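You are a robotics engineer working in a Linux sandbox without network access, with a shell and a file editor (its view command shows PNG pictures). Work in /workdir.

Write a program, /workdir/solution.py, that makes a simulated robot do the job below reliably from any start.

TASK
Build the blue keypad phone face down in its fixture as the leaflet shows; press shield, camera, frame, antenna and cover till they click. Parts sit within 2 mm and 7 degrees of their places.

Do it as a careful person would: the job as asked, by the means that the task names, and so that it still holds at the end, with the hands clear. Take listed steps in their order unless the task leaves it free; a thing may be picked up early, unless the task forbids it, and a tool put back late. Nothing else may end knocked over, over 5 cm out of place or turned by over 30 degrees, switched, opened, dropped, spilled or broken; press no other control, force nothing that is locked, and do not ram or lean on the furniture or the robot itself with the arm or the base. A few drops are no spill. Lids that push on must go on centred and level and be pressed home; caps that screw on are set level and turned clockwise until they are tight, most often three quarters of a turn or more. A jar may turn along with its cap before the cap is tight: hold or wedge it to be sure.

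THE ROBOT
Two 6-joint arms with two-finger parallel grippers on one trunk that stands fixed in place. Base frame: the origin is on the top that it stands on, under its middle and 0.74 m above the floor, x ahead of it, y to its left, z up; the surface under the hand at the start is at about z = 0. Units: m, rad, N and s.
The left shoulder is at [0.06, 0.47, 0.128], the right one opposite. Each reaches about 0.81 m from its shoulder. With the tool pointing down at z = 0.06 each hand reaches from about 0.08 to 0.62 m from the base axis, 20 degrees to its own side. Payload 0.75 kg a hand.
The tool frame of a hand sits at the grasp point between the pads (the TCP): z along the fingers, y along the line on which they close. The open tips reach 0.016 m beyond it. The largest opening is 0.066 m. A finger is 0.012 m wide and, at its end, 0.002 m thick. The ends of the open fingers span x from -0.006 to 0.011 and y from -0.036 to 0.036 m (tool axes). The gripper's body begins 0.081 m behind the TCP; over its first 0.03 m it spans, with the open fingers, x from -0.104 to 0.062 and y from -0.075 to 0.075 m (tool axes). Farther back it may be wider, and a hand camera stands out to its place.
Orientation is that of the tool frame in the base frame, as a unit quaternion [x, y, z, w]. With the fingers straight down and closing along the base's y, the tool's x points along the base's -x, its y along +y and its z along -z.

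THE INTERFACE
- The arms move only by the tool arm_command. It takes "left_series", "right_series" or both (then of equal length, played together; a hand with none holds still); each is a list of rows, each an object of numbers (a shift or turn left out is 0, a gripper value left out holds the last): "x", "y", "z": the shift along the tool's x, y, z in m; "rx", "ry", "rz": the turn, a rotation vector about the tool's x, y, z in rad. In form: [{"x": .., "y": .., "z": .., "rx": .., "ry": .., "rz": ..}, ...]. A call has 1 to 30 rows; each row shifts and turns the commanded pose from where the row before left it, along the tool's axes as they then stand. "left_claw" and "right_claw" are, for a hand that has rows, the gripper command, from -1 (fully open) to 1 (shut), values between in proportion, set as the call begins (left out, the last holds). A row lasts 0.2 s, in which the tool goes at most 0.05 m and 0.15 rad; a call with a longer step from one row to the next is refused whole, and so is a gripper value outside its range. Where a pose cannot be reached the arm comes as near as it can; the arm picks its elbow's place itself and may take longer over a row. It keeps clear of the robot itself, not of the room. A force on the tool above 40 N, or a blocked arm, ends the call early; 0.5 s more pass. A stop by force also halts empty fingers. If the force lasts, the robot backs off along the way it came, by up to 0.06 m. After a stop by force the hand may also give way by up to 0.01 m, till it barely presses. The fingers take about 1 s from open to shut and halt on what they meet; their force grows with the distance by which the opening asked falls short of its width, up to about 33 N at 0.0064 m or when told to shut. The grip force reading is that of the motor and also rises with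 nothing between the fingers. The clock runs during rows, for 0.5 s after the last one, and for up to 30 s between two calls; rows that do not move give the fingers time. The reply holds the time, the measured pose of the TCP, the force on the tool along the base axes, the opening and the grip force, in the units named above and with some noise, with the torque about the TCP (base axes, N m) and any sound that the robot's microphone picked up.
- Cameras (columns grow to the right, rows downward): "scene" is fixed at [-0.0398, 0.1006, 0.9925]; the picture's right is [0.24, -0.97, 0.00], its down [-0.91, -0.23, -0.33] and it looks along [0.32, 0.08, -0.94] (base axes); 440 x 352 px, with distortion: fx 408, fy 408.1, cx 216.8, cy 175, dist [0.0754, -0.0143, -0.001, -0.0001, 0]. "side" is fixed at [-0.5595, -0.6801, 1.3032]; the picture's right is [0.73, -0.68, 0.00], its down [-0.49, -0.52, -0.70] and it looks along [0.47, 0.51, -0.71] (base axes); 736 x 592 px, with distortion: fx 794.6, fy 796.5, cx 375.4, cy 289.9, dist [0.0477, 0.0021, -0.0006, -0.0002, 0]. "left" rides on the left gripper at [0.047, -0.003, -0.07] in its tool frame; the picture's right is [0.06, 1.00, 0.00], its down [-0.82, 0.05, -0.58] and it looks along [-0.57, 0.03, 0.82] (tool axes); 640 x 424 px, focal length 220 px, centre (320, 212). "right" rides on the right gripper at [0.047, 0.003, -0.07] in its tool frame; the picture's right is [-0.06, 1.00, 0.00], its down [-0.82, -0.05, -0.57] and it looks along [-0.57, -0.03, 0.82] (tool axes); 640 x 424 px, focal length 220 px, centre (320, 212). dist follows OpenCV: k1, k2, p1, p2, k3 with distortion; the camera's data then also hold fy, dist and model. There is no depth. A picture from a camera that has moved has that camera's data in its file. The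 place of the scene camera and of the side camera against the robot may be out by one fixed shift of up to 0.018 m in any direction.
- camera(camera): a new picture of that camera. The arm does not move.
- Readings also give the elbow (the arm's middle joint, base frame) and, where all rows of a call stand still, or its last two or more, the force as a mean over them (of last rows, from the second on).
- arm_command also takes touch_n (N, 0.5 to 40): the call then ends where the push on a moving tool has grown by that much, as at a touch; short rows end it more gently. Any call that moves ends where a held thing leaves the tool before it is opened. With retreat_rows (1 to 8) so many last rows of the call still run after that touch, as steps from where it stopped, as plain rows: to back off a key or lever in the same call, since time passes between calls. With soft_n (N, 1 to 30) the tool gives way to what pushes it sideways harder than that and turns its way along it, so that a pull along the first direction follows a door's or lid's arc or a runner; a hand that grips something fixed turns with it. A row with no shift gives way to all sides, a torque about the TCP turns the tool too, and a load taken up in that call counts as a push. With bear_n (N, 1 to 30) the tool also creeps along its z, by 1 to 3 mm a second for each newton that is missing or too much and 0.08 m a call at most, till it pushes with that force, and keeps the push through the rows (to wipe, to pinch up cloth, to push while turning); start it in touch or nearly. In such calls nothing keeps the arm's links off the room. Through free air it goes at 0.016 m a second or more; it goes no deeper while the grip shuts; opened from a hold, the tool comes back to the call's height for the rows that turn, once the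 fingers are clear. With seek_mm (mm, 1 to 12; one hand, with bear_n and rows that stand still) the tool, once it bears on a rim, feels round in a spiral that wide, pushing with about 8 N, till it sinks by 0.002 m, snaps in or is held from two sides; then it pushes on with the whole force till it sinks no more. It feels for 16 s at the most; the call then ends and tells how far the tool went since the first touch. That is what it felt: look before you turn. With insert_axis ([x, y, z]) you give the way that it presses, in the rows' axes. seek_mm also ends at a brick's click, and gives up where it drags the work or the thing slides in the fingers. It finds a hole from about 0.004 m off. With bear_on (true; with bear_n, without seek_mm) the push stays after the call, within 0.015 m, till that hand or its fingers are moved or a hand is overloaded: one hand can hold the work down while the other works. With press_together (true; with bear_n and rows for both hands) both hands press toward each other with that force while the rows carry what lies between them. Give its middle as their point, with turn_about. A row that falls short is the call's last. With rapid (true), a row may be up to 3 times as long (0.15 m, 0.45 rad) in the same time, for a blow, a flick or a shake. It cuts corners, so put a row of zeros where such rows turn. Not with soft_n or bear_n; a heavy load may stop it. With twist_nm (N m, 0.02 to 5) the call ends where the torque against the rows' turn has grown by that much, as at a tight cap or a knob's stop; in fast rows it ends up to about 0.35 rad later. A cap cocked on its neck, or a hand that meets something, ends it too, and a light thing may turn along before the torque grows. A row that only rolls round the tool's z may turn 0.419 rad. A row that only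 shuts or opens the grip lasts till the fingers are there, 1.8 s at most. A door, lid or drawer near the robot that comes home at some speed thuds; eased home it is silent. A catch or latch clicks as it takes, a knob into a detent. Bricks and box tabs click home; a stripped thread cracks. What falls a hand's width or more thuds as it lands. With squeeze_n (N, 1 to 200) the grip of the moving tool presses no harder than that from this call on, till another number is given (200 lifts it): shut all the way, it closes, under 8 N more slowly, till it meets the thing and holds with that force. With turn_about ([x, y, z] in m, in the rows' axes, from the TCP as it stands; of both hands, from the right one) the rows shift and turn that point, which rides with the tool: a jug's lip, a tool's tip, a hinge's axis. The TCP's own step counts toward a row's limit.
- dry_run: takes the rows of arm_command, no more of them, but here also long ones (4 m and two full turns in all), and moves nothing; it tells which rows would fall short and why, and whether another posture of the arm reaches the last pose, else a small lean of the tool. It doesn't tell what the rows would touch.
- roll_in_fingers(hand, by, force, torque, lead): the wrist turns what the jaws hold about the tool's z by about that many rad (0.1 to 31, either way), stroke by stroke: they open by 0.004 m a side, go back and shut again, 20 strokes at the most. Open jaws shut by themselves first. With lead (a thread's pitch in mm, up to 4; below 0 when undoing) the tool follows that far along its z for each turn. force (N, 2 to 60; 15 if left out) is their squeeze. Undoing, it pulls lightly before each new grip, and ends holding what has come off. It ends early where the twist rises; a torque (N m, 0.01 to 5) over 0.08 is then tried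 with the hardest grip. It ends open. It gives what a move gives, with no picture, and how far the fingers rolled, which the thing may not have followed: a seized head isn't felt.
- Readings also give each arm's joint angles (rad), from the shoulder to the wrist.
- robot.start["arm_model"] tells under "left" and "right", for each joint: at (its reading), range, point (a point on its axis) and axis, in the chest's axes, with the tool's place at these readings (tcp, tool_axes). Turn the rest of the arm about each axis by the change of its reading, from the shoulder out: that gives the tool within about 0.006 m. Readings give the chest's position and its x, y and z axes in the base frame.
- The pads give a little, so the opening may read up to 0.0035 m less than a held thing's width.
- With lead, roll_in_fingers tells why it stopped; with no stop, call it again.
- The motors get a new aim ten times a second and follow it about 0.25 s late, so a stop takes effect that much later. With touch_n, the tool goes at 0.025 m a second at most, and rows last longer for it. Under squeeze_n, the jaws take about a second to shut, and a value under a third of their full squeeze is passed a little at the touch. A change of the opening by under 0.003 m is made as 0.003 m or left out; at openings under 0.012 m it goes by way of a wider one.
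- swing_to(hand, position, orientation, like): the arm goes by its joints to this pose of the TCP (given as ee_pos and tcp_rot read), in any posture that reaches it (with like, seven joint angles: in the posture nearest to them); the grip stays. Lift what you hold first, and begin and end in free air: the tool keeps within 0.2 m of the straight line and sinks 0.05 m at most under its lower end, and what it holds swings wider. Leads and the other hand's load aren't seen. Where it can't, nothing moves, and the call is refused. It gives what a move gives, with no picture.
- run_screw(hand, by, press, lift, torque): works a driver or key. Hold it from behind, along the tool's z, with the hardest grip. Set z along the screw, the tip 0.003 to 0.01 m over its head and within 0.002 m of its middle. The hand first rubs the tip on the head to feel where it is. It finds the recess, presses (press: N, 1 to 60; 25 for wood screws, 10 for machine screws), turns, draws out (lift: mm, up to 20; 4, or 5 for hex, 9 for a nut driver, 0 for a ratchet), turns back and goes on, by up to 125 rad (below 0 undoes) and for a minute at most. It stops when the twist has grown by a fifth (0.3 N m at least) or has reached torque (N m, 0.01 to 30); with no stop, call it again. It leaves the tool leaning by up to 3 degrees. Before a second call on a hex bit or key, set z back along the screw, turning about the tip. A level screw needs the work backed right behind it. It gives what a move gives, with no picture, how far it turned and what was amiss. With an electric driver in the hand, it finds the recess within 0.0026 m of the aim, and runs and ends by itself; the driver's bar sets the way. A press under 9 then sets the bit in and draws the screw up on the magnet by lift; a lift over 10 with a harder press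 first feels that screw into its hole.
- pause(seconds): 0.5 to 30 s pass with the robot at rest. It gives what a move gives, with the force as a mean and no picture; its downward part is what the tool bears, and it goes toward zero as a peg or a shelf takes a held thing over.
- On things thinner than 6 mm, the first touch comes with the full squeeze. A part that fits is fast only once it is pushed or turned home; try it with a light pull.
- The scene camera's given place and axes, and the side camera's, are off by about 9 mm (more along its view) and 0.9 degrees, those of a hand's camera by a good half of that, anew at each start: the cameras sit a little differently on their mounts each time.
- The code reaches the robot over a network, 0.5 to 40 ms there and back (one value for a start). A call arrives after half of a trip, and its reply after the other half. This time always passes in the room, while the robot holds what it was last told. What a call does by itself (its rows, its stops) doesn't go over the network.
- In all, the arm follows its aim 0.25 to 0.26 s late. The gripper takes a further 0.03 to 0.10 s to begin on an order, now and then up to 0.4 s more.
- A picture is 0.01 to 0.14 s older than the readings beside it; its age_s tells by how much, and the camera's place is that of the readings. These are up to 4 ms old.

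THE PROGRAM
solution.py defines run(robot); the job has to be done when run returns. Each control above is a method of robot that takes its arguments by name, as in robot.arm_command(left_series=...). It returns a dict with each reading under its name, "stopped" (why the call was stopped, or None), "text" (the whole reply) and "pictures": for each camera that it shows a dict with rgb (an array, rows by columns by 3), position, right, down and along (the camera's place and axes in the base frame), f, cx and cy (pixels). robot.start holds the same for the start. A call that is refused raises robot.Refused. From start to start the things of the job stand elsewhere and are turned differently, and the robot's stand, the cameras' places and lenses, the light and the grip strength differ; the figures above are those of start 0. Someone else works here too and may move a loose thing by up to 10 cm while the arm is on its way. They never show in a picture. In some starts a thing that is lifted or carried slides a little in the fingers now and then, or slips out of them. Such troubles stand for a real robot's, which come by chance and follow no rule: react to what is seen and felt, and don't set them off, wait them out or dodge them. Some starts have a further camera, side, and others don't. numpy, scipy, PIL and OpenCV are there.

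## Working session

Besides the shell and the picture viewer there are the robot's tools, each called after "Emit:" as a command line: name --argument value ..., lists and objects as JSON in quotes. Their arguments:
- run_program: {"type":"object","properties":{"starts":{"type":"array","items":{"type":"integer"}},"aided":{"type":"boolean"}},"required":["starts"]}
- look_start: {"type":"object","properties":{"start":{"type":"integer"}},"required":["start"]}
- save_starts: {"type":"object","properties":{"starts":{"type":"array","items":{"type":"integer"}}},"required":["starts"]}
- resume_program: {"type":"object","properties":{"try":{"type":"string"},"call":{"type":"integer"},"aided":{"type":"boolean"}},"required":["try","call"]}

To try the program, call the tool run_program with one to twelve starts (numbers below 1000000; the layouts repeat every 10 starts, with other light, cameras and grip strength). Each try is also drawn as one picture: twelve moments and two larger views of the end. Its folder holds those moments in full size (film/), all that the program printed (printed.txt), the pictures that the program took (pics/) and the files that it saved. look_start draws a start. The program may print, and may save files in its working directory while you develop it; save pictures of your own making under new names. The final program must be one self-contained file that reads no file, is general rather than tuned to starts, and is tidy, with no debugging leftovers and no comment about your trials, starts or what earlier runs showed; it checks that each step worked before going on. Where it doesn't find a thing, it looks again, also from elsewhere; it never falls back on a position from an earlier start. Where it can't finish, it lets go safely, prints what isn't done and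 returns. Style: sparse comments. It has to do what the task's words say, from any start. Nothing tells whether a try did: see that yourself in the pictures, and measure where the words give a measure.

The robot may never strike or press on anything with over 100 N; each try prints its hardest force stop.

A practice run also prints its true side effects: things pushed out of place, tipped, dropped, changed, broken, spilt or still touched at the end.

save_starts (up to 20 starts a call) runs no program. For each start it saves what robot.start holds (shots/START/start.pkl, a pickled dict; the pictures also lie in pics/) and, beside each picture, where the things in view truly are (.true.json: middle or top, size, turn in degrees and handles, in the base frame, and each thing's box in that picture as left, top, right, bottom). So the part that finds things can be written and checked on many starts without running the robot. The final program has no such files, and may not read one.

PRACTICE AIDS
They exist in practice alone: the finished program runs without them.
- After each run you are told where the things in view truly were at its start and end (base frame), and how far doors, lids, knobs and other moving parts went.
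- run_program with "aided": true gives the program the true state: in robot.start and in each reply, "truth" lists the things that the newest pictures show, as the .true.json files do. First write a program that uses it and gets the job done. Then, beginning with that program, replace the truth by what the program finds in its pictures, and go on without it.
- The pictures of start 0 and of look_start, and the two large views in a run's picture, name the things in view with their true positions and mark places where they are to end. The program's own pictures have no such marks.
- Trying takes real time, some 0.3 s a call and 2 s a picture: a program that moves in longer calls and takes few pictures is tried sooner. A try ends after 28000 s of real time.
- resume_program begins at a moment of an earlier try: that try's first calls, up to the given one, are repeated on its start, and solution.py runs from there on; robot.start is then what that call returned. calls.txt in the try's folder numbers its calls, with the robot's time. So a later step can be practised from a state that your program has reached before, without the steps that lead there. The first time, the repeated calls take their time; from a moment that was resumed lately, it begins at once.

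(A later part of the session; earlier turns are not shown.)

```bash
cd /workdir; cat src/d_models.py
```

```text
# ---------------------------------------------------------------- the kit

BOARD, BLUE, STEEL, GOLD = (200, 185, 155), (70, 95, 150), (170, 160, 150), (215, 165, 80)
MAT, PLATE = (60, 120, 135), (150, 140, 135)
GREY, BLACK, WHITE, ORANGE = (85, 85, 88), (30, 28, 28), (225, 215, 200), (215, 110, 45)
CASE = rect(0, 0, 134, 56, 7)
CAVITY = rect(0, 0, 130.8, 52.8, 5.4)


def brackets(x, y, w, h, long_x, long_y, thick, z0, z1, colour, side=1.0, inset=0.0):
    out = []
    for sx in (-1, 1):
        for sy in (-1, 1):
            out += prism(rect(x + sx * (w - long_x) / 2, y + sy * (h + thick + inset) / 2, long_x, thick - inset), z0, z1, colour, side=side)
            out += prism(rect(x + sx * (w + thick + inset) / 2, y + sy * (h - long_y) / 2, thick - inset, long_y), z0, z1, colour, side=side)
    return out


def fixture_model():
    out = prism(rect(0, 0, 182, 90.8, 6), -6, 0, PLATE, shiny=True) + paint([(89.9, 0), (77, 11), (77, -11)], 0, (190, 60, 50))
    out += brackets(0, 0, 134.8, 56.8, 22, 22, 5.9, 0, 2.45, np.multiply(ORANGE, 0.8), 0.7)
    out += brackets(0, 0, 134.8, 56.8, 22, 22, 5.9, 2.45, 4.9, ORANGE, 0.75, 1.7)
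    for x in (-83, 83):
        for y in (-37.1, 37.1):
            out += prism(disc(x, y, 7.7), 0, 0.8, (185, 175, 165), shiny=True)
    return out


def shell_model():
    dark = np.multiply(BLUE, 0.6)
    out = prism(CASE, 0, 1.5, BLUE, [rect(-26, 0, 51, 41)]) + prism(CASE, 1.5, 7.1, BLUE, [CAVITY])
    out += paint(rect(30, 0, 40, 32), 1.5, (95, 100, 95))
    for x, pin in ((-59.5, 16.5), (58, -16.5)):
        out += prism(disc(x, pin, 5.6), 1.5, 5.6, BLUE) + prism(disc(x, -pin, 5.6), 1.5, 5.6, BLUE)
        out += prism(disc(x, pin, 2.6), 5.6, 8.9, np.multiply(BLUE, 0.8))
    for x, w, h, long_x, long_y in ((30, 44.7, 36.7, 7, 7), (58.9, 8.7, 16.7, 4.35, 3), (-59.8, 7.7, 12.7, 3.85, 3)):
        out += brackets(x, 0, w, h, long_x, long_y, 1.1, 1.5, 2.7, dark)
    return out


def main_board_model():
    out = prism(rect(0, 0, 126, 44, 3), 0, 1, (45, 110, 60), [disc(58, -16.5, 3.5), disc(-59.5, 16.5, 3.5)])
    for x, w, h, top in ((-38, 17, 20, 3), (-17, 17, 20, 3), (-59.6, 6, 8, 3.7)):
        out += prism(rect(x, 0, w, h), 1, top, STEEL)
    out += prism(rect(13, 3, 10.5, 10.5), 1, 2.3, (70, 62, 62)) + prism(rect(22, -6, 6, 8), 1, 2.3, (70, 62, 62))
    return out + brackets(16, 0, 27.6, 31.6, 6, 6, 0.8, 1, 3.3, STEEL, 0.6) + brackets(49, 0, 13, 13, 4, 4, 0.8, 1, 3.7, BLACK, 0.6)


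def inner_frame_model():
    dark = np.multiply(GREY, 0.6)
    out = prism(CASE, 0, 5.6, GREY, [CAVITY]) + prism(CASE, 5.6, 6.8, GREY, [rect(49, 0, 13.8, 13.8)])
    out += prism(CASE, 6.8, 8.5, GREY, [CAVITY]) + paint(rect(-17, 0, 52, 30, 1), 6.8, WHITE)
    for x, y, w, h, long_x, long_y, top in ((-17, 0, 60.7, 40.7, 9, 9, 9.5), (-56.5, 0, 11.6, 42.6, 5.8, 4, 9.1),
                                            (58, 16, 8.7, 12.7, 4.35, 3, 8.5)):
        out += brackets(x, y, w, h, long_x, long_y, 0.9, 6.8, top, dark)
    for y, d in ((-12.5, 20.8), (14, 12.8)):
        out += prism(disc(29, y, d + 1.6), 6.8, 9.4, dark, [disc(29, y, d)], 1)
    for y in (-4, 0, 4):
        out += prism(rect(14.1, y, 1.6, 2.4), 6.8, 9.8, GOLD)
    return out


def cover_model():
    out = prism(CASE, 0, 8.8, BLUE) + prism(rect(0, 0, 133, 55, 6.5), 8.8, 9.4, BLUE, side=1)
    out += paint(disc(49, 0, 12), 9.4, WHITE) + paint(disc(49, 0, 8.7), 9.41, BLACK)
    for k in range(-2, 3):
        out += paint(rect(29 + 3 * k, -12.5, 1.2, 14 - 2 * abs(k)), 9.4, (55, 55, 60))
    return out


def display_model():
    out = prism(rect(0, 0, 44, 36, 1), 0, 4, (175, 170, 165), side=0.75, shiny=True)
    out += paint(rect(-16.7, 0, 8.6, 22), 4, (225, 140, 35)) + paint(rect(3, 0, 23.4, 13.8), 4, WHITE, True)
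    return out + paint(rect(2.7, 0.6, 16.8, 6.6), 4.01, (125, 118, 105))


def key_sheet_model():
    out = prism(rect(0, 0, 55, 45, 2), 1.8, 5.5, WHITE, side=0.7, shiny=True) + paint(disc(19.7, 0, 10.9), 5.5, (115, 112, 112))
    for x in -19.95 + 9.56 * np.arange(4):
        for y in (-12.45, 0, 12.45):
            out += paint(disc(x, y, 6.8), 5.5, (150, 145, 142))
    return out


def padded_model(w, h, colour):
    out = prism(rect(0, 0, w, h, 1.4), 0, 3.8, colour)
    return out + paint(rect(0, h / 4, 1.8, 1.8), 3.8, GOLD) + paint(rect(0, -h / 4, 1.8, 1.8), 3.8, GOLD)


def shield_model():
    out = prism(rect(0, 0, 26, 30, 0.8), 0, 3, (165, 155, 145), side=0.7, shiny=True)
    return out + [dot for x in (-8, 0, 8) for y in (-10, 0, 10) for dot in paint(disc(x, y, 1.3), 3, BLACK)]


def camera_model():
    out = prism(rect(0, 0, 12, 12, 0.8), 0, 6.7, (66, 64, 66), side=0.6) + prism(disc(0, 0, 8), 6.7, 10.3, (62, 60, 62))
    return out + paint(disc(0, 0, 4.7), 10.3, (65, 75, 145))


def torch_model():
    return prism(rect(0, 0, 8, 12, 1), 0, 6, WHITE, side=0.65) + paint(disc(0, 0, 5), 6, (230, 195, 60))


def motor_model():
    return prism(disc(0, 0, 12), 0, 5.1, (160, 150, 138), side=0.85, shiny=True) + paint(disc(0, 0, 9), 5.1, (70, 120, 185))


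def ringer_model():
    out = prism(disc(0, 0, 20), 0, 5.8, (55, 52, 52), side=0.7) + paint(disc(0, 0, 17), 5.8, (130, 128, 128))
    return out + paint(disc(0, 0, 8), 5.81, (175, 168, 158), True)


def battery_model():
    return prism(rect(0, 0, 60, 40, 1.4), 0, 7, WHITE, side=0.6) + paint(rect(27.6, 0, 4.75, 39.6), 7, (70, 65, 62))


def antenna_model():
    out, turns = prism(rect(0, 0, 11, 42, 1.7), 0, 5.8, (165, 45, 35), side=0.6), (18.2, 8.1, 0, -8.1, -18.2)
    for y in turns:
        out += paint(rect(0, y, 7.4, 1.4), 5.8, GOLD)
    for x, a, b in zip((3, -3, 3, -3), turns, turns[1:]):
        out += paint(rect(x, (a + b) / 2, 1.4, a - b), 5.8, GOLD)
    return out


def shifted(prisms, x, y, z, yaw):
    T = frame(x, y, z, yaw)
    return [([loop @ T[:2, :2].T + (x, y) for loop in loops], z0 + z, z1 + z, *rest) for loops, z0, z1, *rest in prisms]


@dataclass
class Kind:
    name: str
    model: list
    board: str          # the board that it comes on
    stored: tuple       # x, y, z and turn on that board
    stand: tuple        # size of the block under it there
    holder: str
    seat: tuple         # x, y, z in the holder
    guides: float       # how far the seat's guides rise above the part's foot
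    grips: list         # x, height and turn of the fingertips on the part, the best first
    turns: int = 1      # in how many turns it looks the same; 0 if round
    press: tuple = ()   # the points to press on till it clicks
    hides: tuple = ()


KIT = [
    Kind('front shell', shell_model(), 'large', (0, -126, 7, 2), None, 'fixture', (0, 0, 0), 5,
         [(0, 2, 0), (20, 2, 0), (35, 2, 0)]),
    Kind('display', display_model(), 'small', (-52, -102, 7, 3), (41.7, 33), 'front shell', (30, 0, 1.5), 2, [(0, 1.4, 0)]),
    Kind('key sheet', key_sheet_model(), 'small', (40, -102, 7, -3), (53, 42), 'front shell', (-26, 0, -0.2), 2,
         [(0, 3.2, 90), (0, 4, 0)]),
    Kind('microphone', padded_model(7, 12, (65, 135, 65)), 'small', (-22, -34, 7, 0), (5.4, 8.5), 'front shell',
         (-59.8, 0, 1.5), 2, [(0.9, 1.9, 0)], 2),
    Kind('earpiece', padded_model(8, 16, (60, 57, 58)), 'small', (-66, -34, 7, 0), (5.4, 13), 'front shell',
         (58.9, 0, 1.5), 2, [(-0.8, 1.8, 0)], 2),
    Kind('main board', main_board_model(), 'large', (0, -42, 7, -2), None, 'front shell', (0, 0, 5.6), 3.5, [(8.5, -1.5, 0)],
         hides=('display', 'key sheet', 'microphone', 'earpiece')),
    Kind('shield', shield_model(), 'small', (28, -34, 7, 4), (24, 27), 'main board', (16, 0, 1), 2.5, [(0, 0.9, 0)], 2,
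         [(0, 0, 3)]),
    Kind('camera', camera_model(), 'small', (76, -34, 7, 0), (9.5, 9.5), 'main board', (49, 0, 1), 2.8, [(0, 3.5, 0)], 4,
         [(0, 0, 10.3)]),
    Kind('inner frame', inner_frame_model(), 'large', (0, 42, 0, 1), None, 'front shell', (0, 0, 7.1), 5, [(0, 2.5, 0)], 1,
         [(0, 0, 6.8), (-40, 0, 6.8), (36, 2, 6.8)], ('main board', 'shield')),
    Kind('torch', torch_model(), 'small', (44, 26, 7, 0), (6.5, 8.5), 'inner frame', (58, 16, 6.8), 2.5, [(0, 3.2, 0)], 2),
    Kind('motor', motor_model(), 'small', (-6, 26, 7, 0), (7.5, 7.5), 'inner frame', (29, 14, 6.8), 2.7, [(0, 2.8, 0)], 0),
    Kind('ringer', ringer_model(), 'small', (-62, 26, 7, 0), (13.5, 13.5), 'inner frame', (29, -12.5, 6.8), 2.7, [(0, 3, 0)], 0),
    Kind('battery', battery_model(), 'small', (26, 96, 7, 3), (57.7, 36.7), 'inner frame', (-17, 0, 6.8), 2.8, [(0, 3, 0)]),
    Kind('antenna', antenna_model(), 'small', (-62, 96, 7, -3), (9, 38.5), 'inner frame', (-56.5, 0, 6.8), 2.5, [(0, 3, 0)], 2,
         [(0, 0, 5.8)]),
    Kind('back cover', cover_model(), 'large', (0, 126, 0, -1), None, 'inner frame', (0, 0, 8), 6, [(0, 3.5, 0)], 1,
         [(0, 0, 9.4), (-40, 0, 9.4), (36, 0, 9.4)]),
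]


def stands_model(board):
    return [block for kind in KIT if kind.board == board and kind.stand
            for block in shifted(prism(rect(0, 0, *kind.stand), -7, 0, (62, 57, 50), side=1), *kind.stored)]


def stocked_model(board):
    return [layer for kind in KIT if kind.board == board for layer in shifted(kind.model, *kind.stored)]
```

```bash
cd /workdir; cat src/e_vision.py
```

```text
# ---------------------------------------------------------------- vision

FINGER = np.array([(14.9, 14.5, -15), (8.5, 1.35, 15.8), (8.5, 0, 15.8), (-1.45, 0, 15.8), (-16.2, 4.1, -25)])
SLACK = DEGREES * (0.08, 0.08, 0.08, 0.04, 0.04, 0.04)


class Picture:
    def __init__(self, shot, arm):
        self.rgb, self.arm, self.opening = shot['rgb'].astype(np.float32), arm, arm.opening
        self.f, self.centre = shot['f'], np.array([shot['cx'] - 0.5, shot['cy'] - 0.5])
        self.size = np.array(self.rgb.shape[1::-1])
        self.reading = camera_pose(shot) @ inv(arm.mount)

    def seen_pose(self, body):
        return inv(self.arm.camera.pose()) @ body.pose()

    def project(self, points):
        return points[..., :2] / np.maximum(points[..., 2:], 5) * self.f + self.centre

    def rays(self, pixels):
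        return np.c_[(pixels - self.centre) / self.f, np.ones(len(pixels))]

    def finger_corners(self):
        return [(FINGER + (0, self.opening / 2, 0)) * (1, side, 1) for side in (-1, 1)]

    def fingers(self, fine=1):
        mask = np.zeros(self.size[::-1] * fine, np.uint8)
        for corners, border in zip(self.finger_corners(), (-9, self.size[0] + 9)):
            line = self.project(moved(self.seen_pose(self.arm.tool), corners))
            line = np.vstack([(border, line[0, 1] - 8), line, 4 * line[-1] - 3 * line[-2], (border, 900)])
            cv2.fillPoly(mask, [np.int32(((line + 0.5) * fine - 0.5) * 16)], 1, shift=4)
        return mask

    def shows(self, body):
        points = moved(self.seen_pose(body), body.shape.high)
        pixels = self.project(points)
        return ((points[:, 2] > 30) & (pixels > 0).all(1) & (pixels < self.size).all(1)).any() and points[:, 2].min() > 10


def camera_pose(shot):
    T = frame(*np.multiply(shot['position'], 1000))
    T[:3, :3] = Rotation.from_matrix(np.c_[shot['right'], shot['down'], shot['along']]).as_matrix()
    return T


def render(picture, bodies, fine=4):
    """Colours of the bodies as the picture should show them, and which layer owns each pixel."""
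    jobs, spread = [], []
    for body in bodies:
        shape, T, level = body.shape, picture.seen_pose(body), body.pose()[2, 3]
        low, high = picture.project(moved(T, shape.low)), picture.project(moved(T, shape.high))
        quads = np.stack([low, low[shape.next], high[shape.next], high], 1)
        facing = ((inv(T)[:3, 3] - shape.low) * shape.outward).sum(1) > 0
        spread += [low, high]
        jobs += [(level + layer[0], body, layer, quads, facing) for layer in shape.layers]
    spread = np.vstack(spread)
    corner = np.clip(spread.min(0) - 8, 0, picture.size - 16).astype(int)
    w, h = np.clip(spread.max(0) + 8, corner + 16, picture.size).astype(int) - corner
    canvas = np.empty((h * fine, w * fine, 3), np.uint8)
    cv2.rectangle(canvas, (0, 0), (w * fine, h * fine), BOARD, -1)
    for body in bodies:
        if body.shape.ground:
            apron = np.c_[rect(0, 0, *(2 * body.shape.half + 14)), np.full(4, body.shape.low[0, 2])]
            apron = picture.project(moved(picture.seen_pose(body), apron)) - corner
            cv2.fillPoly(canvas, [np.int32(apron * fine)], body.shape.ground)
    owner = np.zeros((h, w), np.uint16)
    jobs.sort(key=lambda job: job[0])
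    for k, (_, body, (z, ends, top, side, _), quads, facing) in enumerate(jobs, 1):
        mine = quads[ends[0]:ends[-1]] - corner
        faces = []
        if side and facing[ends[0]:ends[-1]].any():
            faces.append((mine[facing[ends[0]:ends[-1]]], side))
        if top:
            faces.append((np.split(mine[:, 3], ends[1:-1] - ends[0]), top))
        for loops, colour in faces:
            cv2.fillPoly(canvas, [np.int32(((loop + 0.5) * fine - 0.5) * 16) for loop in loops], colour, shift=4)
            cv2.fillPoly(owner, [np.int32(loop * 16) for loop in loops], k, shift=4)
    colours = cv2.resize(canvas, (w, h), interpolation=cv2.INTER_AREA).astype(np.float32)
    return colours, owner, corner, np.array([(0, 0, 1)] + [(bodies.index(j[1]), j[2][0], j[2][4]) for j in jobs])


def slopes(image, pixels, normals, taps):
    along = normals[:, ::-1] * [-1, 1]
    total = 0
    for side in (-1, 0, 1):
        grid = np.float32(pixels[:, None] + side * along[:, None] + taps[:, None] * normals[:, None])
        total = total + cv2.remap(image, grid[..., 0], grid[..., 1], cv2.INTER_CUBIC, borderMode=cv2.BORDER_REPLICATE)
    return (total[:, 2:] - total[:, :-2]) / 3


def edge_offsets(picture, colours, corner, pixels, normals, shiny, reach, blur):
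    """For each drawn edge, the three likeliest offsets to the picture's edge, and how well each matches."""
    image = picture.rgb if blur < 1 else cv2.GaussianBlur(picture.rgb, (0, 0), np.sqrt(blur ** 2 - 0.4))
    step = 0.5 if blur < 1 else 1.0
    half, shifts = int(round(3 * max(blur, 0.8) / step)), int(reach / step)
    model = slopes(colours, pixels - corner, normals, step * np.arange(-half - 1, half + 2))
    real = slopes(image, pixels, normals, step * np.arange(-half - shifts - 1, half + shifts + 2))
    window = np.hanning(2 * half + 5)[2:-2].astype(np.float32)
    product, energy = (np.lib.stride_tricks.sliding_window_view(a, 2 * half + 1, axis=1) for a in (real, (real ** 2).sum(2)))
    product, energy = np.einsum('nsct,ntc->ns', product, model * window[:, None]), energy @ window
    size = np.sqrt((model ** 2).sum(2) @ window + 1e-6)[:, None]
    score = product / size / np.sqrt(energy + (0.06 * size) ** 2 + 150)
    score[shiny] = np.maximum(score[shiny], -0.9 * score[shiny])
    a, b, c = score[:, :-2], score[:, 1:-1], score[:, 2:]
    peaks = np.where((b > a) & (b >= c), np.maximum(b, 0), 0)
    best = np.argsort(-peaks, axis=1)[:, :3]
    a, b, c, quality = (np.take_along_axis(x, best, 1) for x in (a, b, c, peaks))
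    return step * (best + 1 - shifts + np.clip(0.5 * (a - c) / np.minimum(a - 2 * b + c, -1e-6), -1, 1)), quality


def body_edges(picture, bodies, blur):
    colours, owner, corner, layers = render(picture, bodies)
    colours = cv2.GaussianBlur(colours, (0, 0), blur)
    gx, gy = (cv2.Sobel(colours, -1, *d, scale=1 / 8) for d in ((1, 0), (0, 1)))
    xx, yy, xy = (cv2.transform(a * b, np.ones((1, 3))) for a, b in ((gx, gx), (gy, gy), (gx, gy)))
    strength = np.sqrt(xx + yy)
    h, w = owner.shape
    free = cv2.dilate(picture.fingers(), np.ones((7, 7), np.uint8))[corner[1]:corner[1] + h, corner[0]:corner[0] + w] == 0
    cells = (strength * free)[2:2 + (h - 4) // 3 * 3, 2:2 + (w - 4) // 3 * 3]
    cells = cells.reshape(len(cells) // 3, 3, -1, 3).transpose(0, 2, 1, 3).reshape(len(cells) // 3, -1, 9)
    row, col = np.nonzero(cells.max(2) > 8 / blur)
    best = cells[row, col].argmax(1)
    v, u = 2 + 3 * row + best // 3, 2 + 3 * col + best % 3
    angle = 0.5 * np.arctan2(2 * xy[v, u], xx[v, u] - yy[v, u])
    du, dv = np.rint(np.cos(angle)).astype(int), np.rint(np.sin(angle)).astype(int)
    front = cv2.dilate(owner, np.ones((3, 3), np.uint8))[v, u]
    keep = (strength[v, u] >= np.maximum(strength[v + dv, u + du], strength[v - dv, u - du])) & (front > 0)
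    u, v, angle, (which, height, _) = u[keep], v[keep], angle[keep], layers[front[keep]].T
    shiny = cv2.dilate(np.uint8(layers[:, 2])[owner], np.ones((3, 3), np.uint8))[v, u] > 0
    pixels, which = np.c_[u, v] + corner * 1.0, which.astype(int)
    rays, T = picture.rays(pixels), np.array([picture.seen_pose(body) for body in bodies])[which]
    depth = (height + (T[:, :3, 2] * T[:, :3, 3]).sum(1)) / (rays * T[:, :3, 2]).sum(1)
    return colours, corner, pixels, np.c_[np.cos(angle), np.sin(angle)], shiny, which, rays * depth[:, None]


def finger_edges(picture, bodies, blur):
    cover = cv2.resize(np.float32(picture.fingers(4)), tuple(picture.size), interpolation=cv2.INTER_AREA)
    colours = cv2.GaussianBlur(np.dstack([170 - 140 * cover] * 3), (0, 0), blur)
    points, normals = [], []
    for corners in picture.finger_corners():
        corners = moved(picture.seen_pose(bodies[0]), corners)
        for a, b, shares in ((1, 0, (0.03, 0.8, 30)), (1, 2, (0.5, 0.5, 1)), (2, 3, (0.15, 0.85, 5)), (3, 4, (0.05, 0.8, 30))):
            along = np.diff(picture.project(corners[[a, b]]), axis=0)[0]
            points += [corners[a] + share * (corners[b] - corners[a]) for share in np.linspace(*shares)]
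            normals += [along[::-1] * (1, -1) / norm(along)] * shares[2]
    points, nothing = np.array(points), np.zeros(len(points), int)
    return colours, np.zeros(2), picture.project(points), np.array(normals), nothing > 0, nothing, points


def fit(picture, bodies, reaches=(4, 2.5), edges=body_edges):
    """Updates the filter so that the bodies' edges lie on the picture's; notes on each body how well it matches."""
    camera = picture.arm.camera
    world, done = camera.world, 0
    picture.arm.assume(picture.reading)
    for reach in reaches:
        blur = 0.65 if reach <= 5 else reach / 7
        colours, corner, pixels, normals, shiny, which, points = edges(picture, bodies, blur)
        for body in bodies:
            body.match, body.seen = 0.0, 0
        if len(pixels) < 6:
            world.shift(np.zeros(len(world.P)) - done)
            return None
        offsets, quality = edge_offsets(picture, colours, corner, pixels, normals, shiny, reach, blur)
        pull = np.c_[normals, -(normals * points[:, :2] / points[:, 2:]).sum(1)] * picture.f / points[:, 2:]
        J, slack = np.zeros((len(pixels), 6 * len(bodies))), []
        for k, body in enumerate(bodies):
            back, mine = inv(picture.seen_pose(body)), which == k
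            local = pull[mine] @ back[:3, :3].T
            J[mine, 6 * k:6 * k + 6] = np.c_[local, np.cross(moved(back, points[mine]), local)]
            share = 0.12 / (body.shape.radius if body.shape else 30)
            slack += [np.eye(3) * 0.07 ** 2 + np.outer(back[:3, 3], back[:3, 3]) * share ** 2, np.diag(np.square([2, 2, 1])) * share ** 2]
        G = np.vstack([body.against(camera) for body in bodies])
        S = G @ world.P @ G.T + block_diag(*slack) + (G[:, camera.slot] * SLACK ** 2) @ G[:, camera.slot].T
        already = J @ G @ (np.zeros(len(world.P)) + done)
        change = np.zeros(len(pixels))
        for spread in np.geomspace(reach / 1.6, 0.6 * blur + 0.1, 10):
            belief = quality ** 4 * np.exp(-0.5 * ((offsets - change[:, None]) / spread) ** 2)
            sure = belief.sum(1)
            aim = (belief * offsets).sum(1) / (sure + 1e-12)
            weighted = J.T * (sure / (sure + 0.15) / (spread + 0.5) ** 2)
            A = weighted @ J
            mix = inv(np.eye(len(A)) + A @ S)
            push = mix @ (weighted @ (aim + already))
            change = J @ (S @ push) - already
        step = world.P @ (G.T @ push)
        world.shift(step - done)
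        done = step
        agree = (quality * (np.abs(offsets - change[:, None]) < 0.9)).max(1)
        for k in np.unique(which):
            bodies[k].match, bodies[k].seen = agree[which == k].mean(), (which == k).sum()
    P = world.P - world.P @ G.T @ mix @ A @ G @ world.P
    world.P = (P + P.T) / 2
    return dict(pixels=pixels, normals=normals, J=J, S=S, weight=sure / (sure + 0.15), residual=aim - change, agree=agree, which=which)


def contours(rgb, blur=1.1):
    """Colour gradients, scaled so that shade and contrast matter little."""
    smooth = cv2.GaussianBlur(np.log(np.maximum(rgb, 0) + 12), (0, 0), blur)
    gx, gy = (cv2.Sobel(smooth, -1, *d, scale=blur / 8) for d in ((1, 0), (0, 1)))
    size = np.sqrt((gx * gx + gy * gy).sum(2, keepdims=True) + 0.05 ** 2)
    return gx / size, gy / size


def plan_of(shape, yaw, scale):
    half = int(np.abs(moved(frame(yaw=yaw), shape.low)[:, :2]).max() * scale) + 5
    plan = np.full((8 * half + 4, 8 * half + 4, 3), shape.ground or BOARD, np.uint8)
    corners = (moved(frame(yaw=yaw), shape.high)[:, :2] * scale + half + 0.5) * 4 - 0.5
    for _, ends, top, _, _ in sorted(shape.layers, key=lambda layer: layer[0]):
        if top:
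            cv2.fillPoly(plan, np.split(np.int32(corners[ends[0]:ends[-1]] * 16), ends[1:-1] - ends[0]), top, shift=4)
    return cv2.resize(plan, (2 * half + 1,) * 2, interpolation=cv2.INTER_AREA).astype(np.float32)


def candidates(picture, pose, shape, span, turn, count=3):
    """Likely poses of a shape that lies in the plane of the given pose, within span and turn of it, best first."""
    picture.arm.assume(picture.reading)
    T = inv(picture.arm.camera.pose()) @ pose
    scale = float(np.clip(22 / shape.radius, 0.3 if span > 60 else 0.55, 1.6))
    half = int((span + shape.radius) * scale) + 6
    x, y = np.meshgrid(*[np.arange(-half, half + 1) / scale] * 2)
    grid = np.float32(picture.project(moved(T, np.stack([x, y, np.full_like(x, 0.7 * shape.top)], -1))))
    shrink = max(picture.f / norm(T[:3, 3]) / scale, 1)
    view = cv2.remap(cv2.GaussianBlur(picture.rgb, (0, 0), 0.4 * shrink), grid, None, cv2.INTER_LINEAR,
                     borderMode=cv2.BORDER_REPLICATE)
    shown = cv2.remap(1 - picture.fingers(), grid, None, cv2.INTER_NEAREST)
    shown = cv2.erode(shown, np.ones((3, 3), np.uint8)).astype(np.float32)
    seen = [g * shown[..., None] for g in contours(view)]
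    found, steps = [], int(turn / np.degrees(2.2 / scale / shape.radius) + 0.7)
    for yaw in np.linspace(-turn, turn, 2 * steps + 1) if steps else [0]:
        model = contours(plan_of(shape, yaw, scale))
        weight = sum((g * g).sum(2) for g in model)
        score = sum(cv2.matchTemplate(a, b, cv2.TM_CCORR) for a, b in zip(seen, model))
        score /= cv2.matchTemplate(shown, weight, cv2.TM_CCORR) + 0.25 * weight.sum()
        middle = len(score) // 2
        peaks = (score == cv2.dilate(score, np.ones((7, 7), np.uint8))) & (score > 0.6 * score.max())
        for v, u in zip(*np.nonzero(peaks)):
            if np.hypot(u - middle, v - middle) <= span * scale:
                found.append((score[v, u], (u - middle) / scale, (v - middle) / scale, yaw))
    kept = []
    for c in sorted(found, reverse=True):
        if all(np.hypot(c[1] - k[1], c[2] - k[2]) > 4 / scale or abs(c[3] - k[3]) > 20 for k in kept):
            kept.append(c)
        if len(kept) == count:
            break
    return [(score, pose @ frame(x, y, 0, yaw)) for score, x, y, yaw in kept]


def settle_on(picture, body, poses, group, least):
    """Tries the body at each pose and keeps the fit that matches best, if any matches well enough."""
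    world, camera = body.world, picture.arm.camera
    picture.arm.assume(picture.reading)
    before, best, best_score = world.snapshot(), None, 0
    for pose in poses:
        world.measure(body.against(camera)[[0, 1, 5]], untwist(inv(body.pose()) @ pose)[[0, 1, 5]], (1.5, 1.5, 0.03))
        if fit(picture, group, (8, 5, 4, 2.5)):
            seen = sum(member.seen for member in group)
            match = sum(member.match * member.seen for member in group) / seen
            if match > least and match * seen / (seen + 15) > best_score:
                best, best_score = world.snapshot(), match * seen / (seen + 15)
        world.restore(before)
    if best:
        world.restore(best)
    return best_score


class Limb:
    """An arm's place in the filter: its base, joints, tool and camera."""

    def __init__(self, world, name, start):
        self.name, self.side = name, 1 if name == 'left' else -1
        self.note(start)
        self.mount = inv(self.reading) @ camera_pose(start['pictures'][name])
        self.base = Body(world, None, np.eye(4), (2, 2, 2, 0.3, 0.3, 0.3))
        self.linkage = Linkage(world, self.base, self.side)
        self.wrist = Body(world, self.linkage, np.eye(4), (1, 1, 1, 0.3, 0.3, 0.3))
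        self.tool = Body(world, self.wrist, np.eye(4), (0.35, 0.35, 0.35, 0.15, 0.15, 0.15))
        self.camera = Body(world, self.tool, self.mount, (4, 4, 4, 0.6, 0.6, 0.6))
        self.linkage.readings, self.assumed = inverse(self.side, self.reading), self.reading

    def note(self, reply):
        self.reading = frame(*np.multiply(reply[self.name + '_ee_pos'], 1000))
        self.reading[:3, :3] = Rotation.from_quat(reply[self.name + '_tcp_rot']).as_matrix()
        self.opening = reply[self.name + '_gripper_width'] * 1000

    def assume(self, reading):
        if reading is not self.assumed:
            step = untwist(inv(self.assumed) @ reading)
            self.tool.fade(np.exp(-(norm(step[:3]) + 150 * norm(step[3:])) / 150))
            self.linkage.readings, self.assumed = inverse(self.side, reading), reading
```

```bash
cd /workdir; cat src/f_arm.py src/g_task.py
```

```text
# ---------------------------------------------------------------- arms

TIP = frame(3.5, 0, 15.8) @ DOWN                        # between the fingertips, z up along the fingers
PLAY = np.array([4, 11, 8, 4, 2, 5]) / 1000             # how far friction holds each joint back, rad
WIND_UP = np.array([3, 0, 0, 4, 0, 6]) / 1000           # takes up the play of joints that rest in a descent
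STIFFNESS = np.array([43, 265, 227, 10.4, 37, 10.4]) * 1000
LOWEST, HIGHEST = np.array([-3, -1.2, 0.62, -3, 0.2, -2.95]), np.array([3, 1.2, 3.05, 3, 2.15, 2.95])


class Trouble(Exception):
    pass


def raised(T, height):
    return frame(z=height) @ T


def between(A, B, step, turn):
    v = untwist(inv(A) @ B)
    n = int(np.ceil(max(norm(v[:3]) / step, norm(v[3:]) / turn, 1e-6)))
    return [A @ twist(v * k / n) for k in range(1, n + 1)]


def row(A, B):
    v = untwist(inv(A) @ B)
    return dict(zip(('x', 'y', 'z', 'rx', 'ry', 'rz'), map(float, np.r_[v[:3] / 1000, v[3:]])))


class Arm(Limb):
    """Moves the fingertips to true poses, allowing for the readings' errors and the joints' sag and play."""

    def __init__(self, robot, world, name):
        super().__init__(world, name, robot.start)
        self.robot, self.held, self.shots = robot, None, 0
        self.sag, self.trend = np.array([0, -9, 0, 8, -1, 0]) / 1000, np.zeros(6)
        self.rebase()

    def rebase(self):
        self.command, self.aim = self.reading, inverse(self.side, self.reading)

    def tips(self):
        self.assume(self.reading)
        return self.tool.pose() @ TIP

    def joints_for(self, tips):
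        T = inv(self.base.pose()) @ tips @ inv(self.wrist.state @ self.tool.state @ TIP)
        return inverse(self.side, T) - self.linkage.state

    def reaches(self, tips):
        if not all(((LOWEST < q) & (q < HIGHEST)).all() for q in map(self.joints_for, (tips, raised(tips, 25)))):
            return False
        outward = tips[:2, 3] - (60, 470 * self.side)
        if norm(outward) > 260:
            return True
        out, near = (forward(self.side, self.joints_for(frame(*outward * share) @ tips) + self.sag)[0] for share in (0.5, -0.035))
        reply = self.robot.dry_run(**{self.name + '_series': [row(self.command, out), row(out, near)]})
        return 'fall short' not in reply['text']

    def rows_through(self, path, load=0.0):
        rows = []
        for q in path:
            self.trend = np.where(np.abs(q - self.aim) > 3e-4, np.sign(q - self.aim), self.trend)
            self.aim = q
            for T in between(self.command, forward(self.side, q + self.sag + PLAY * self.trend + load)[0], 49, 0.148):
                rows.append(row(self.command, T))
                self.command = T
        return rows

    def line(self, q, goal, step):
        start, end = forward(self.side, q)[0], forward(self.side, self.joints_for(goal))[0]
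        return [inverse(self.side, T) for T in between(start, end, step, 0.11)]

    def send(self, rows, **options):
        """Plays the rows; tells whether all of them ran."""
        self.heard = ''
        for first in range(0, len(rows), 30):
            reply = self.robot.arm_command(**{self.name + '_series': rows[first:first + 30]}, **options)
            self.note(reply)
            self.force = np.array(reply.get(self.name + '_mean force', reply[self.name + '_force']))
            self.heard += reply['text']
            if reply['stopped'] or 'out of reach' in reply['text']:
                self.rebase()
                return False
        return True

    def go(self, *goals, step=35):
        path = [self.aim]
        for goal in goals:
            path += self.line(path[-1], goal, step)
        return self.send(self.rows_through(path[1:]) + [{}])

    def push(self, force):
        """Aims the soft joints so far beyond their place that the tips press straight down."""
        T, screws = forward(self.side, self.aim)
        down = np.array([0, 0, -force])
        load = screws.T @ np.r_[down, np.cross((T @ TIP)[:3, 3], down)] / STIFFNESS
        return self.send(self.rows_through([self.aim], load) + [{}] * 3)

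    def learn(self, gain):
        self.sag += gain * np.clip(self.aim - inverse(self.side, self.reading), -0.015, 0.015)

    def travel(self, goal, height=55):
        """Up, across and down."""
        here = self.tips()
        level = max(height, min(here[2, 3], goal[2, 3]))
        if norm(goal[:2, 3] - here[:2, 3]) < 15:
            level = min(here[2, 3], goal[2, 3])
        route = [raised(T, level - T[2, 3]) for T in (here, goal) if T[2, 3] < level - 1]
        if not self.go(*route, goal):
            raise Trouble(f'the {self.name} arm was stopped on its way')
        self.learn(0.5)

    def settle(self, goal, lift, tolerance, tries=6):
        """Comes down on the goal from above, again and again, till the tips are within the tolerance."""
        for _ in range(tries):
            above = self.joints_for(raised(goal, lift))
            way = [above - WIND_UP, above] + self.line(above, goal, max(lift / 3, 2.5))
            if not self.send(self.rows_through(way) + [{}]):
                return False
            miss = six(inv(goal) @ self.tips())
            if norm(miss[:2]) < tolerance and abs(miss[2]) < tolerance + 0.5 and norm(miss[3:]) < 0.35 + tolerance / 2:
                return True
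            self.learn(0.8)
        return False

    def grip(self, opening):
        self.send([{}], squeeze_n=14, **{self.name + '_claw': float(np.clip(1 - opening / 33, -1, 1))})

    def picture(self):
        shot = self.robot.camera(camera=self.name)['pictures'][self.name]
        self.shots += 1
        self.mount = self.mount @ twist(untwist(inv(self.reading @ self.mount) @ camera_pose(shot)) / self.shots)
        picture = Picture(shot, self)
        self.reading = picture.reading
        self.assume(self.reading)
        return picture


# ---------------------------------------------------------------- the job

PARK = {'left': frame(330, 340, 150, -45), 'right': frame(260, -390, 140, 60)}
GOOD = 0.42
SLIP = (2, 2, 1.5, 3, 3, 3)


def viewpoint(point, yaw, distance, pitch=0.0, roll=0.0):
    """The fingertips' pose from which the hand camera has the point in plain view."""
    in_view = frame(47 - 0.2 * distance, 0, 0.98 * distance - 70)
    return frame(*point, yaw) @ tilted(pitch, roll) @ DOWN @ inv(in_view) @ TIP


class Part(Body):
    def __init__(self, world, kind, board):
        super().__init__(world, board, frame(*kind.stored), (0.3, 0.3, 0.1, 0.1, 0.1, 0.5), Shape(kind.model))
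        self.kind, self.placed = kind, False

    def loosen_by(self, *sigma):
        self.loosen(np.multiply(sigma, (1, 1, 1, 1, 1, self.kind.turns > 0)))


class Job:
    def __init__(self, robot):
        self.world = world = World()
        self.left, self.right = Arm(robot, world, 'left'), Arm(robot, world, 'right')
        lying = (50, 50, 1.5, 0.15, 0.15, 30)
        self.fixture = Body(world, None, frame(z=7.5), lying, Shape(fixture_model(), MAT))
        self.boards = {'large': Body(world, None, frame(z=6), lying),
                       'small': Body(world, None, frame(z=6), lying, Shape(stands_model('small')))}
        self.parts = {kind.name: Part(world, kind, self.boards[kind.board]) for kind in KIT}
        self.found, self.covered = set(), set()

    # ------------------------------------------------------------ looking

    def in_view(self, picture):
        bodies = [self.fixture, self.boards['small'], *self.parts.values()]
        return [body for body in bodies if body.shape and body not in self.covered and self.located(body)
                and picture.shows(body) and norm(picture.seen_pose(body)[:3, 3]) < 130 + 4 * body.shape.radius + 110]

    def located(self, body):
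        return body in self.found or body.parent is not None and self.located(body.parent)

    def update(self, picture, reaches=(5, 3.5, 2.5)):
        picture.arm.assume(picture.reading)
        bodies = self.in_view(picture)
        for part in self.parts.values():
            part.match, part.seen = 0.0, 0
        if bodies:
            fit(picture, bodies, reaches)

    def look(self, arm, reaches=(5, 3.5, 2.5)):
        picture = arm.picture()
        self.update(picture, reaches)
        return picture

    def discover(self, picture, body, middle):
        """Searches the table round a point for the fixture or a stocked board."""
        if body is self.fixture:
            shape, group = Shape(fixture_model(), PLATE), [body]
        else:
            name = next(name for name, board in self.boards.items() if board is body)
            shape = Shape(stocked_model(name))
            group = [part for part in self.parts.values() if part.parent is body] + [body] * bool(body.shape)
        level, arm = body.state[2, 3], picture.arm
        arm.assume(picture.reading)
        errors = (0,) if arm.camera.doubt(None)[2] < 4 else (-14, 0, 14)
        options = sorted((c for error in errors for c in candidates(picture, frame(*middle, level + error), shape, 190, 180, 2)),
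                         key=lambda c: -c[0])
        before, results = self.world.snapshot(), []
        for _, pose in options[:3]:
            body.put(None, raised(pose, level - pose[2, 3]), body.sigma)
            self.world.measure(body.against(arm.camera)[:3], (0, 0, pose[2, 3] - level), (2, 2, 7))
            self.world.measure(body.against(arm.camera)[5:], [0], [0.04])
            fit(picture, group, (10, 7, 5, 3.5, 2.5))
            seen = sum(member.seen for member in group)
            results.append((sum(member.match * member.seen for member in group) / (seen + 25), self.world.snapshot()))
            self.world.restore(before)
        score, best = max(results, key=lambda result: result[0], default=(0, None))
        if score > GOOD:
            self.world.restore(best)
            self.found.add(body)
        return score > GOOD

    def survey(self, arm, body, spots, yaw):
        for spot in spots:
            arm.travel(viewpoint((*spot, 0), yaw, 290), 150)
            if self.discover(arm.picture(), body, spot):
                return
        raise Trouble('the fixture or a parts board was not found')

    def calibrate(self, arm, target, yaw, others=()):
        """Views from several sides tell the errors of the arm's readings and of its camera's place."""
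        pictures, doubts = [], self.world.P.copy()
        views = [(0, 210, 0, 0, 66), (45, 170, 12, 0, 66), (25, 140, -20, 18, 45), (-45, 150, -15, -5, 25), (-25, 135, 18, -18, 66)]
        for turn, distance, pitch, roll, opening in views:
            pose = viewpoint(target, yaw + turn, distance, pitch, roll)
            if arm.reaches(pose):
                arm.grip(opening)
                arm.travel(pose)
                picture = arm.picture()
                self.update(picture, (20, 13, 8, 5, 3.5, 2.5) if len(pictures) < 3 else (10, 7, 4, 2.5))
                pictures.append(picture)
        self.world.P = doubts
        for picture in pictures:
            self.update(picture)
        for picture in pictures:
            fit(picture, [arm.tool], (10, 6, 4, 2.5), finger_edges)

    def begin(self):
        left, right, small = self.left, self.right, self.boards['small']
        self.found |= {left.tool, right.tool}
        right.travel(PARK['right'], 200)
        self.survey(left, self.fixture, [(310, 170), (310, 60), (310, 290), (430, 170), (220, 170)], -90)
        self.calibrate(left, self.fixture.pose()[:3, 3], -90)
        self.survey(left, self.boards['large'], [(350, 390), (350, 290), (350, 490)], -90)
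        left.travel(PARK['left'])
        self.survey(right, small, [(280, -70), (280, -170), (200, 0), (380, -70)], 90)
        self.calibrate(right, small.pose()[:3, 3] - (20, 20, 0), 75)
        right.travel(PARK['right'])

    # ------------------------------------------------------------ handling

    def follow(self, picture, part, slip):
        """Fits the picture with the part where it should be, or shifted by about slip if that matches better."""
        self.update(picture)
        still, match = self.world.snapshot(), part.match
        part.loosen_by(*slip)
        self.update(picture, (12, 8, 5, 3.5, 2.5))
        if part.match < match + 0.05:
            self.world.restore(still)
            part.match = match

    def lying(self, part):
        pose = part.pose()
        return pose if lean(pose) > 4 else frame(*pose[:3, 3], heading(pose))

    def choose(self, part, arms):
        """An arm and a fingertip pose on the part that it can reach, as upright as may be."""
        for pitch in (0, 7, -12, 14, -24, 21):
            for arm in arms:
                for x, height, yaw in part.kind.grips:
                    yaw += 180 * (abs(wrapped(heading(part.pose()) + yaw + 60 * arm.side)) > 90)
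                    grasp = frame(x, 0, height + 4 * abs(np.sin(np.radians(pitch))), yaw) @ tilted(pitch)
                    if arm.reaches(self.lying(part) @ grasp):
                        return arm, grasp
        raise Trouble(f'the {part.kind.name} is out of reach')

    def park(self, arm):
        if norm(arm.tips()[:2, 3] - PARK[arm.name][:2, 3]) > 30:
            arm.travel(PARK[arm.name])

    def pick(self, arm, part, grasp):
        self.park(self.right if arm is self.left else self.left)
        across = grasp[:3, 1]
        width = 2 * np.abs(part.shape.low @ across).max()
        over = lambda height: raised(self.lying(part) @ grasp, height)
        clear = part.shape.top - grasp[2, 3] + 3
        arm.grip(min(width + 10, 66))
        arm.travel(over(clear + 20))
        part.loosen_by(0.7, 0.7, 0.05, 0.1, 0.1, 1)
        self.look(arm, (12, 8, 5, 3.5, 2.5))
        arm.settle(over(clear + 3), 5, 1.2)
        self.look(arm)
        if part.match < GOOD:
            raise Trouble(f'the {part.kind.name} is not where it was')
        arm.settle(over(0), clear, 0.6)
        arm.grip(0)
        arm.assume(arm.reading)
        part.loosen_by(*(0.3 + 1.7 * np.abs(across[:2])), 0.25, *(0.7 - 0.3 * np.abs(across[:2])), 5)
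        part.attach(arm.tool)
        tips, H = inv(part.state) @ TIP, part.against(arm.tool)
        self.world.measure(np.array([across @ H[:3], H[5]]), [across @ tips[:3, 3], np.radians(wrapped(heading(tips), 90))],
                           [0.25, 0.01])
        arm.held, arm.width = part, width
        arm.go(raised(arm.tips(), 20), step=8)
        self.follow(arm.picture(), part, SLIP)

    def seat_of(self, part):
        return self.parts.get(part.kind.holder, self.fixture), frame(*part.kind.seat)

    def place(self, arm, part, holder, seat, tolerance):
        over = lambda height: raised(holder.pose() @ seat, height) @ inv(part.state) @ TIP
        guides = part.kind.guides
        arm.travel(over(guides + 14))
        self.follow(arm.picture(), part, SLIP)
        if tolerance < 1:
            arm.settle(over(guides + 5), 4, 1.0)
            self.follow(arm.picture(), part, SLIP)
        arm.settle(over(guides + 1), 6, tolerance)
        self.follow(arm.picture(), part, SLIP)
        arm.go(over(-1), step=1.5)
        self.follow(arm.picture(), part, SLIP)
        part.attach(holder)
        arm.grip(arm.width + 3)
        arm.held = None
        arm.go(raised(arm.tips(), 22), step=6)
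        part.put(holder, seat, (0.3, 0.3, 0.15, 0.3, 0.3, 1))
        self.follow(arm.picture(), part, (1.5, 1.5, 1, 3, 3, 5))

    def press(self, part):
        arm = self.left
        arm.grip(0)
        for point in part.kind.press:
            over = lambda height: frame(*moved(part.pose(), point) + (0, 0, height), heading(part.pose()))
            arm.travel(over(14))
            self.look(arm)
            arm.settle(over(2.5), 5, 0.8)
            arm.go(over(0), step=1.5)
            for force in (6, 12, 18, 24, 30):
                if not arm.push(force) or 'click' in arm.heard:
                    break
            heard = arm.heard
            arm.go(over(0))
            arm.go(over(22), step=8)
            if 'click' in heard:
                break
        arm.grip(50)
        self.follow(arm.picture(), part, (1.5, 1.5, 1, 3, 3, 5))

    def install(self, part):
        display = self.parts['display']
        arm, grasp = self.choose(part, (self.left, self.right) if display.placed else (self.left,))
        if arm is self.right:
            self.pick(arm, part, grasp)
            self.place(arm, part, self.boards['small'], frame(*display.kind.stored), 1.5)
            arm, grasp = self.choose(part, (self.left,))
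        self.pick(arm, part, grasp)
        self.place(arm, part, *self.seat_of(part), 0.4)
        if part.kind.press:
            self.press(part)
        part.placed = True
        self.covered |= {self.parts[name] for name in part.kind.hides}


def run(robot):
    job = Job(robot)
    job.begin()
```

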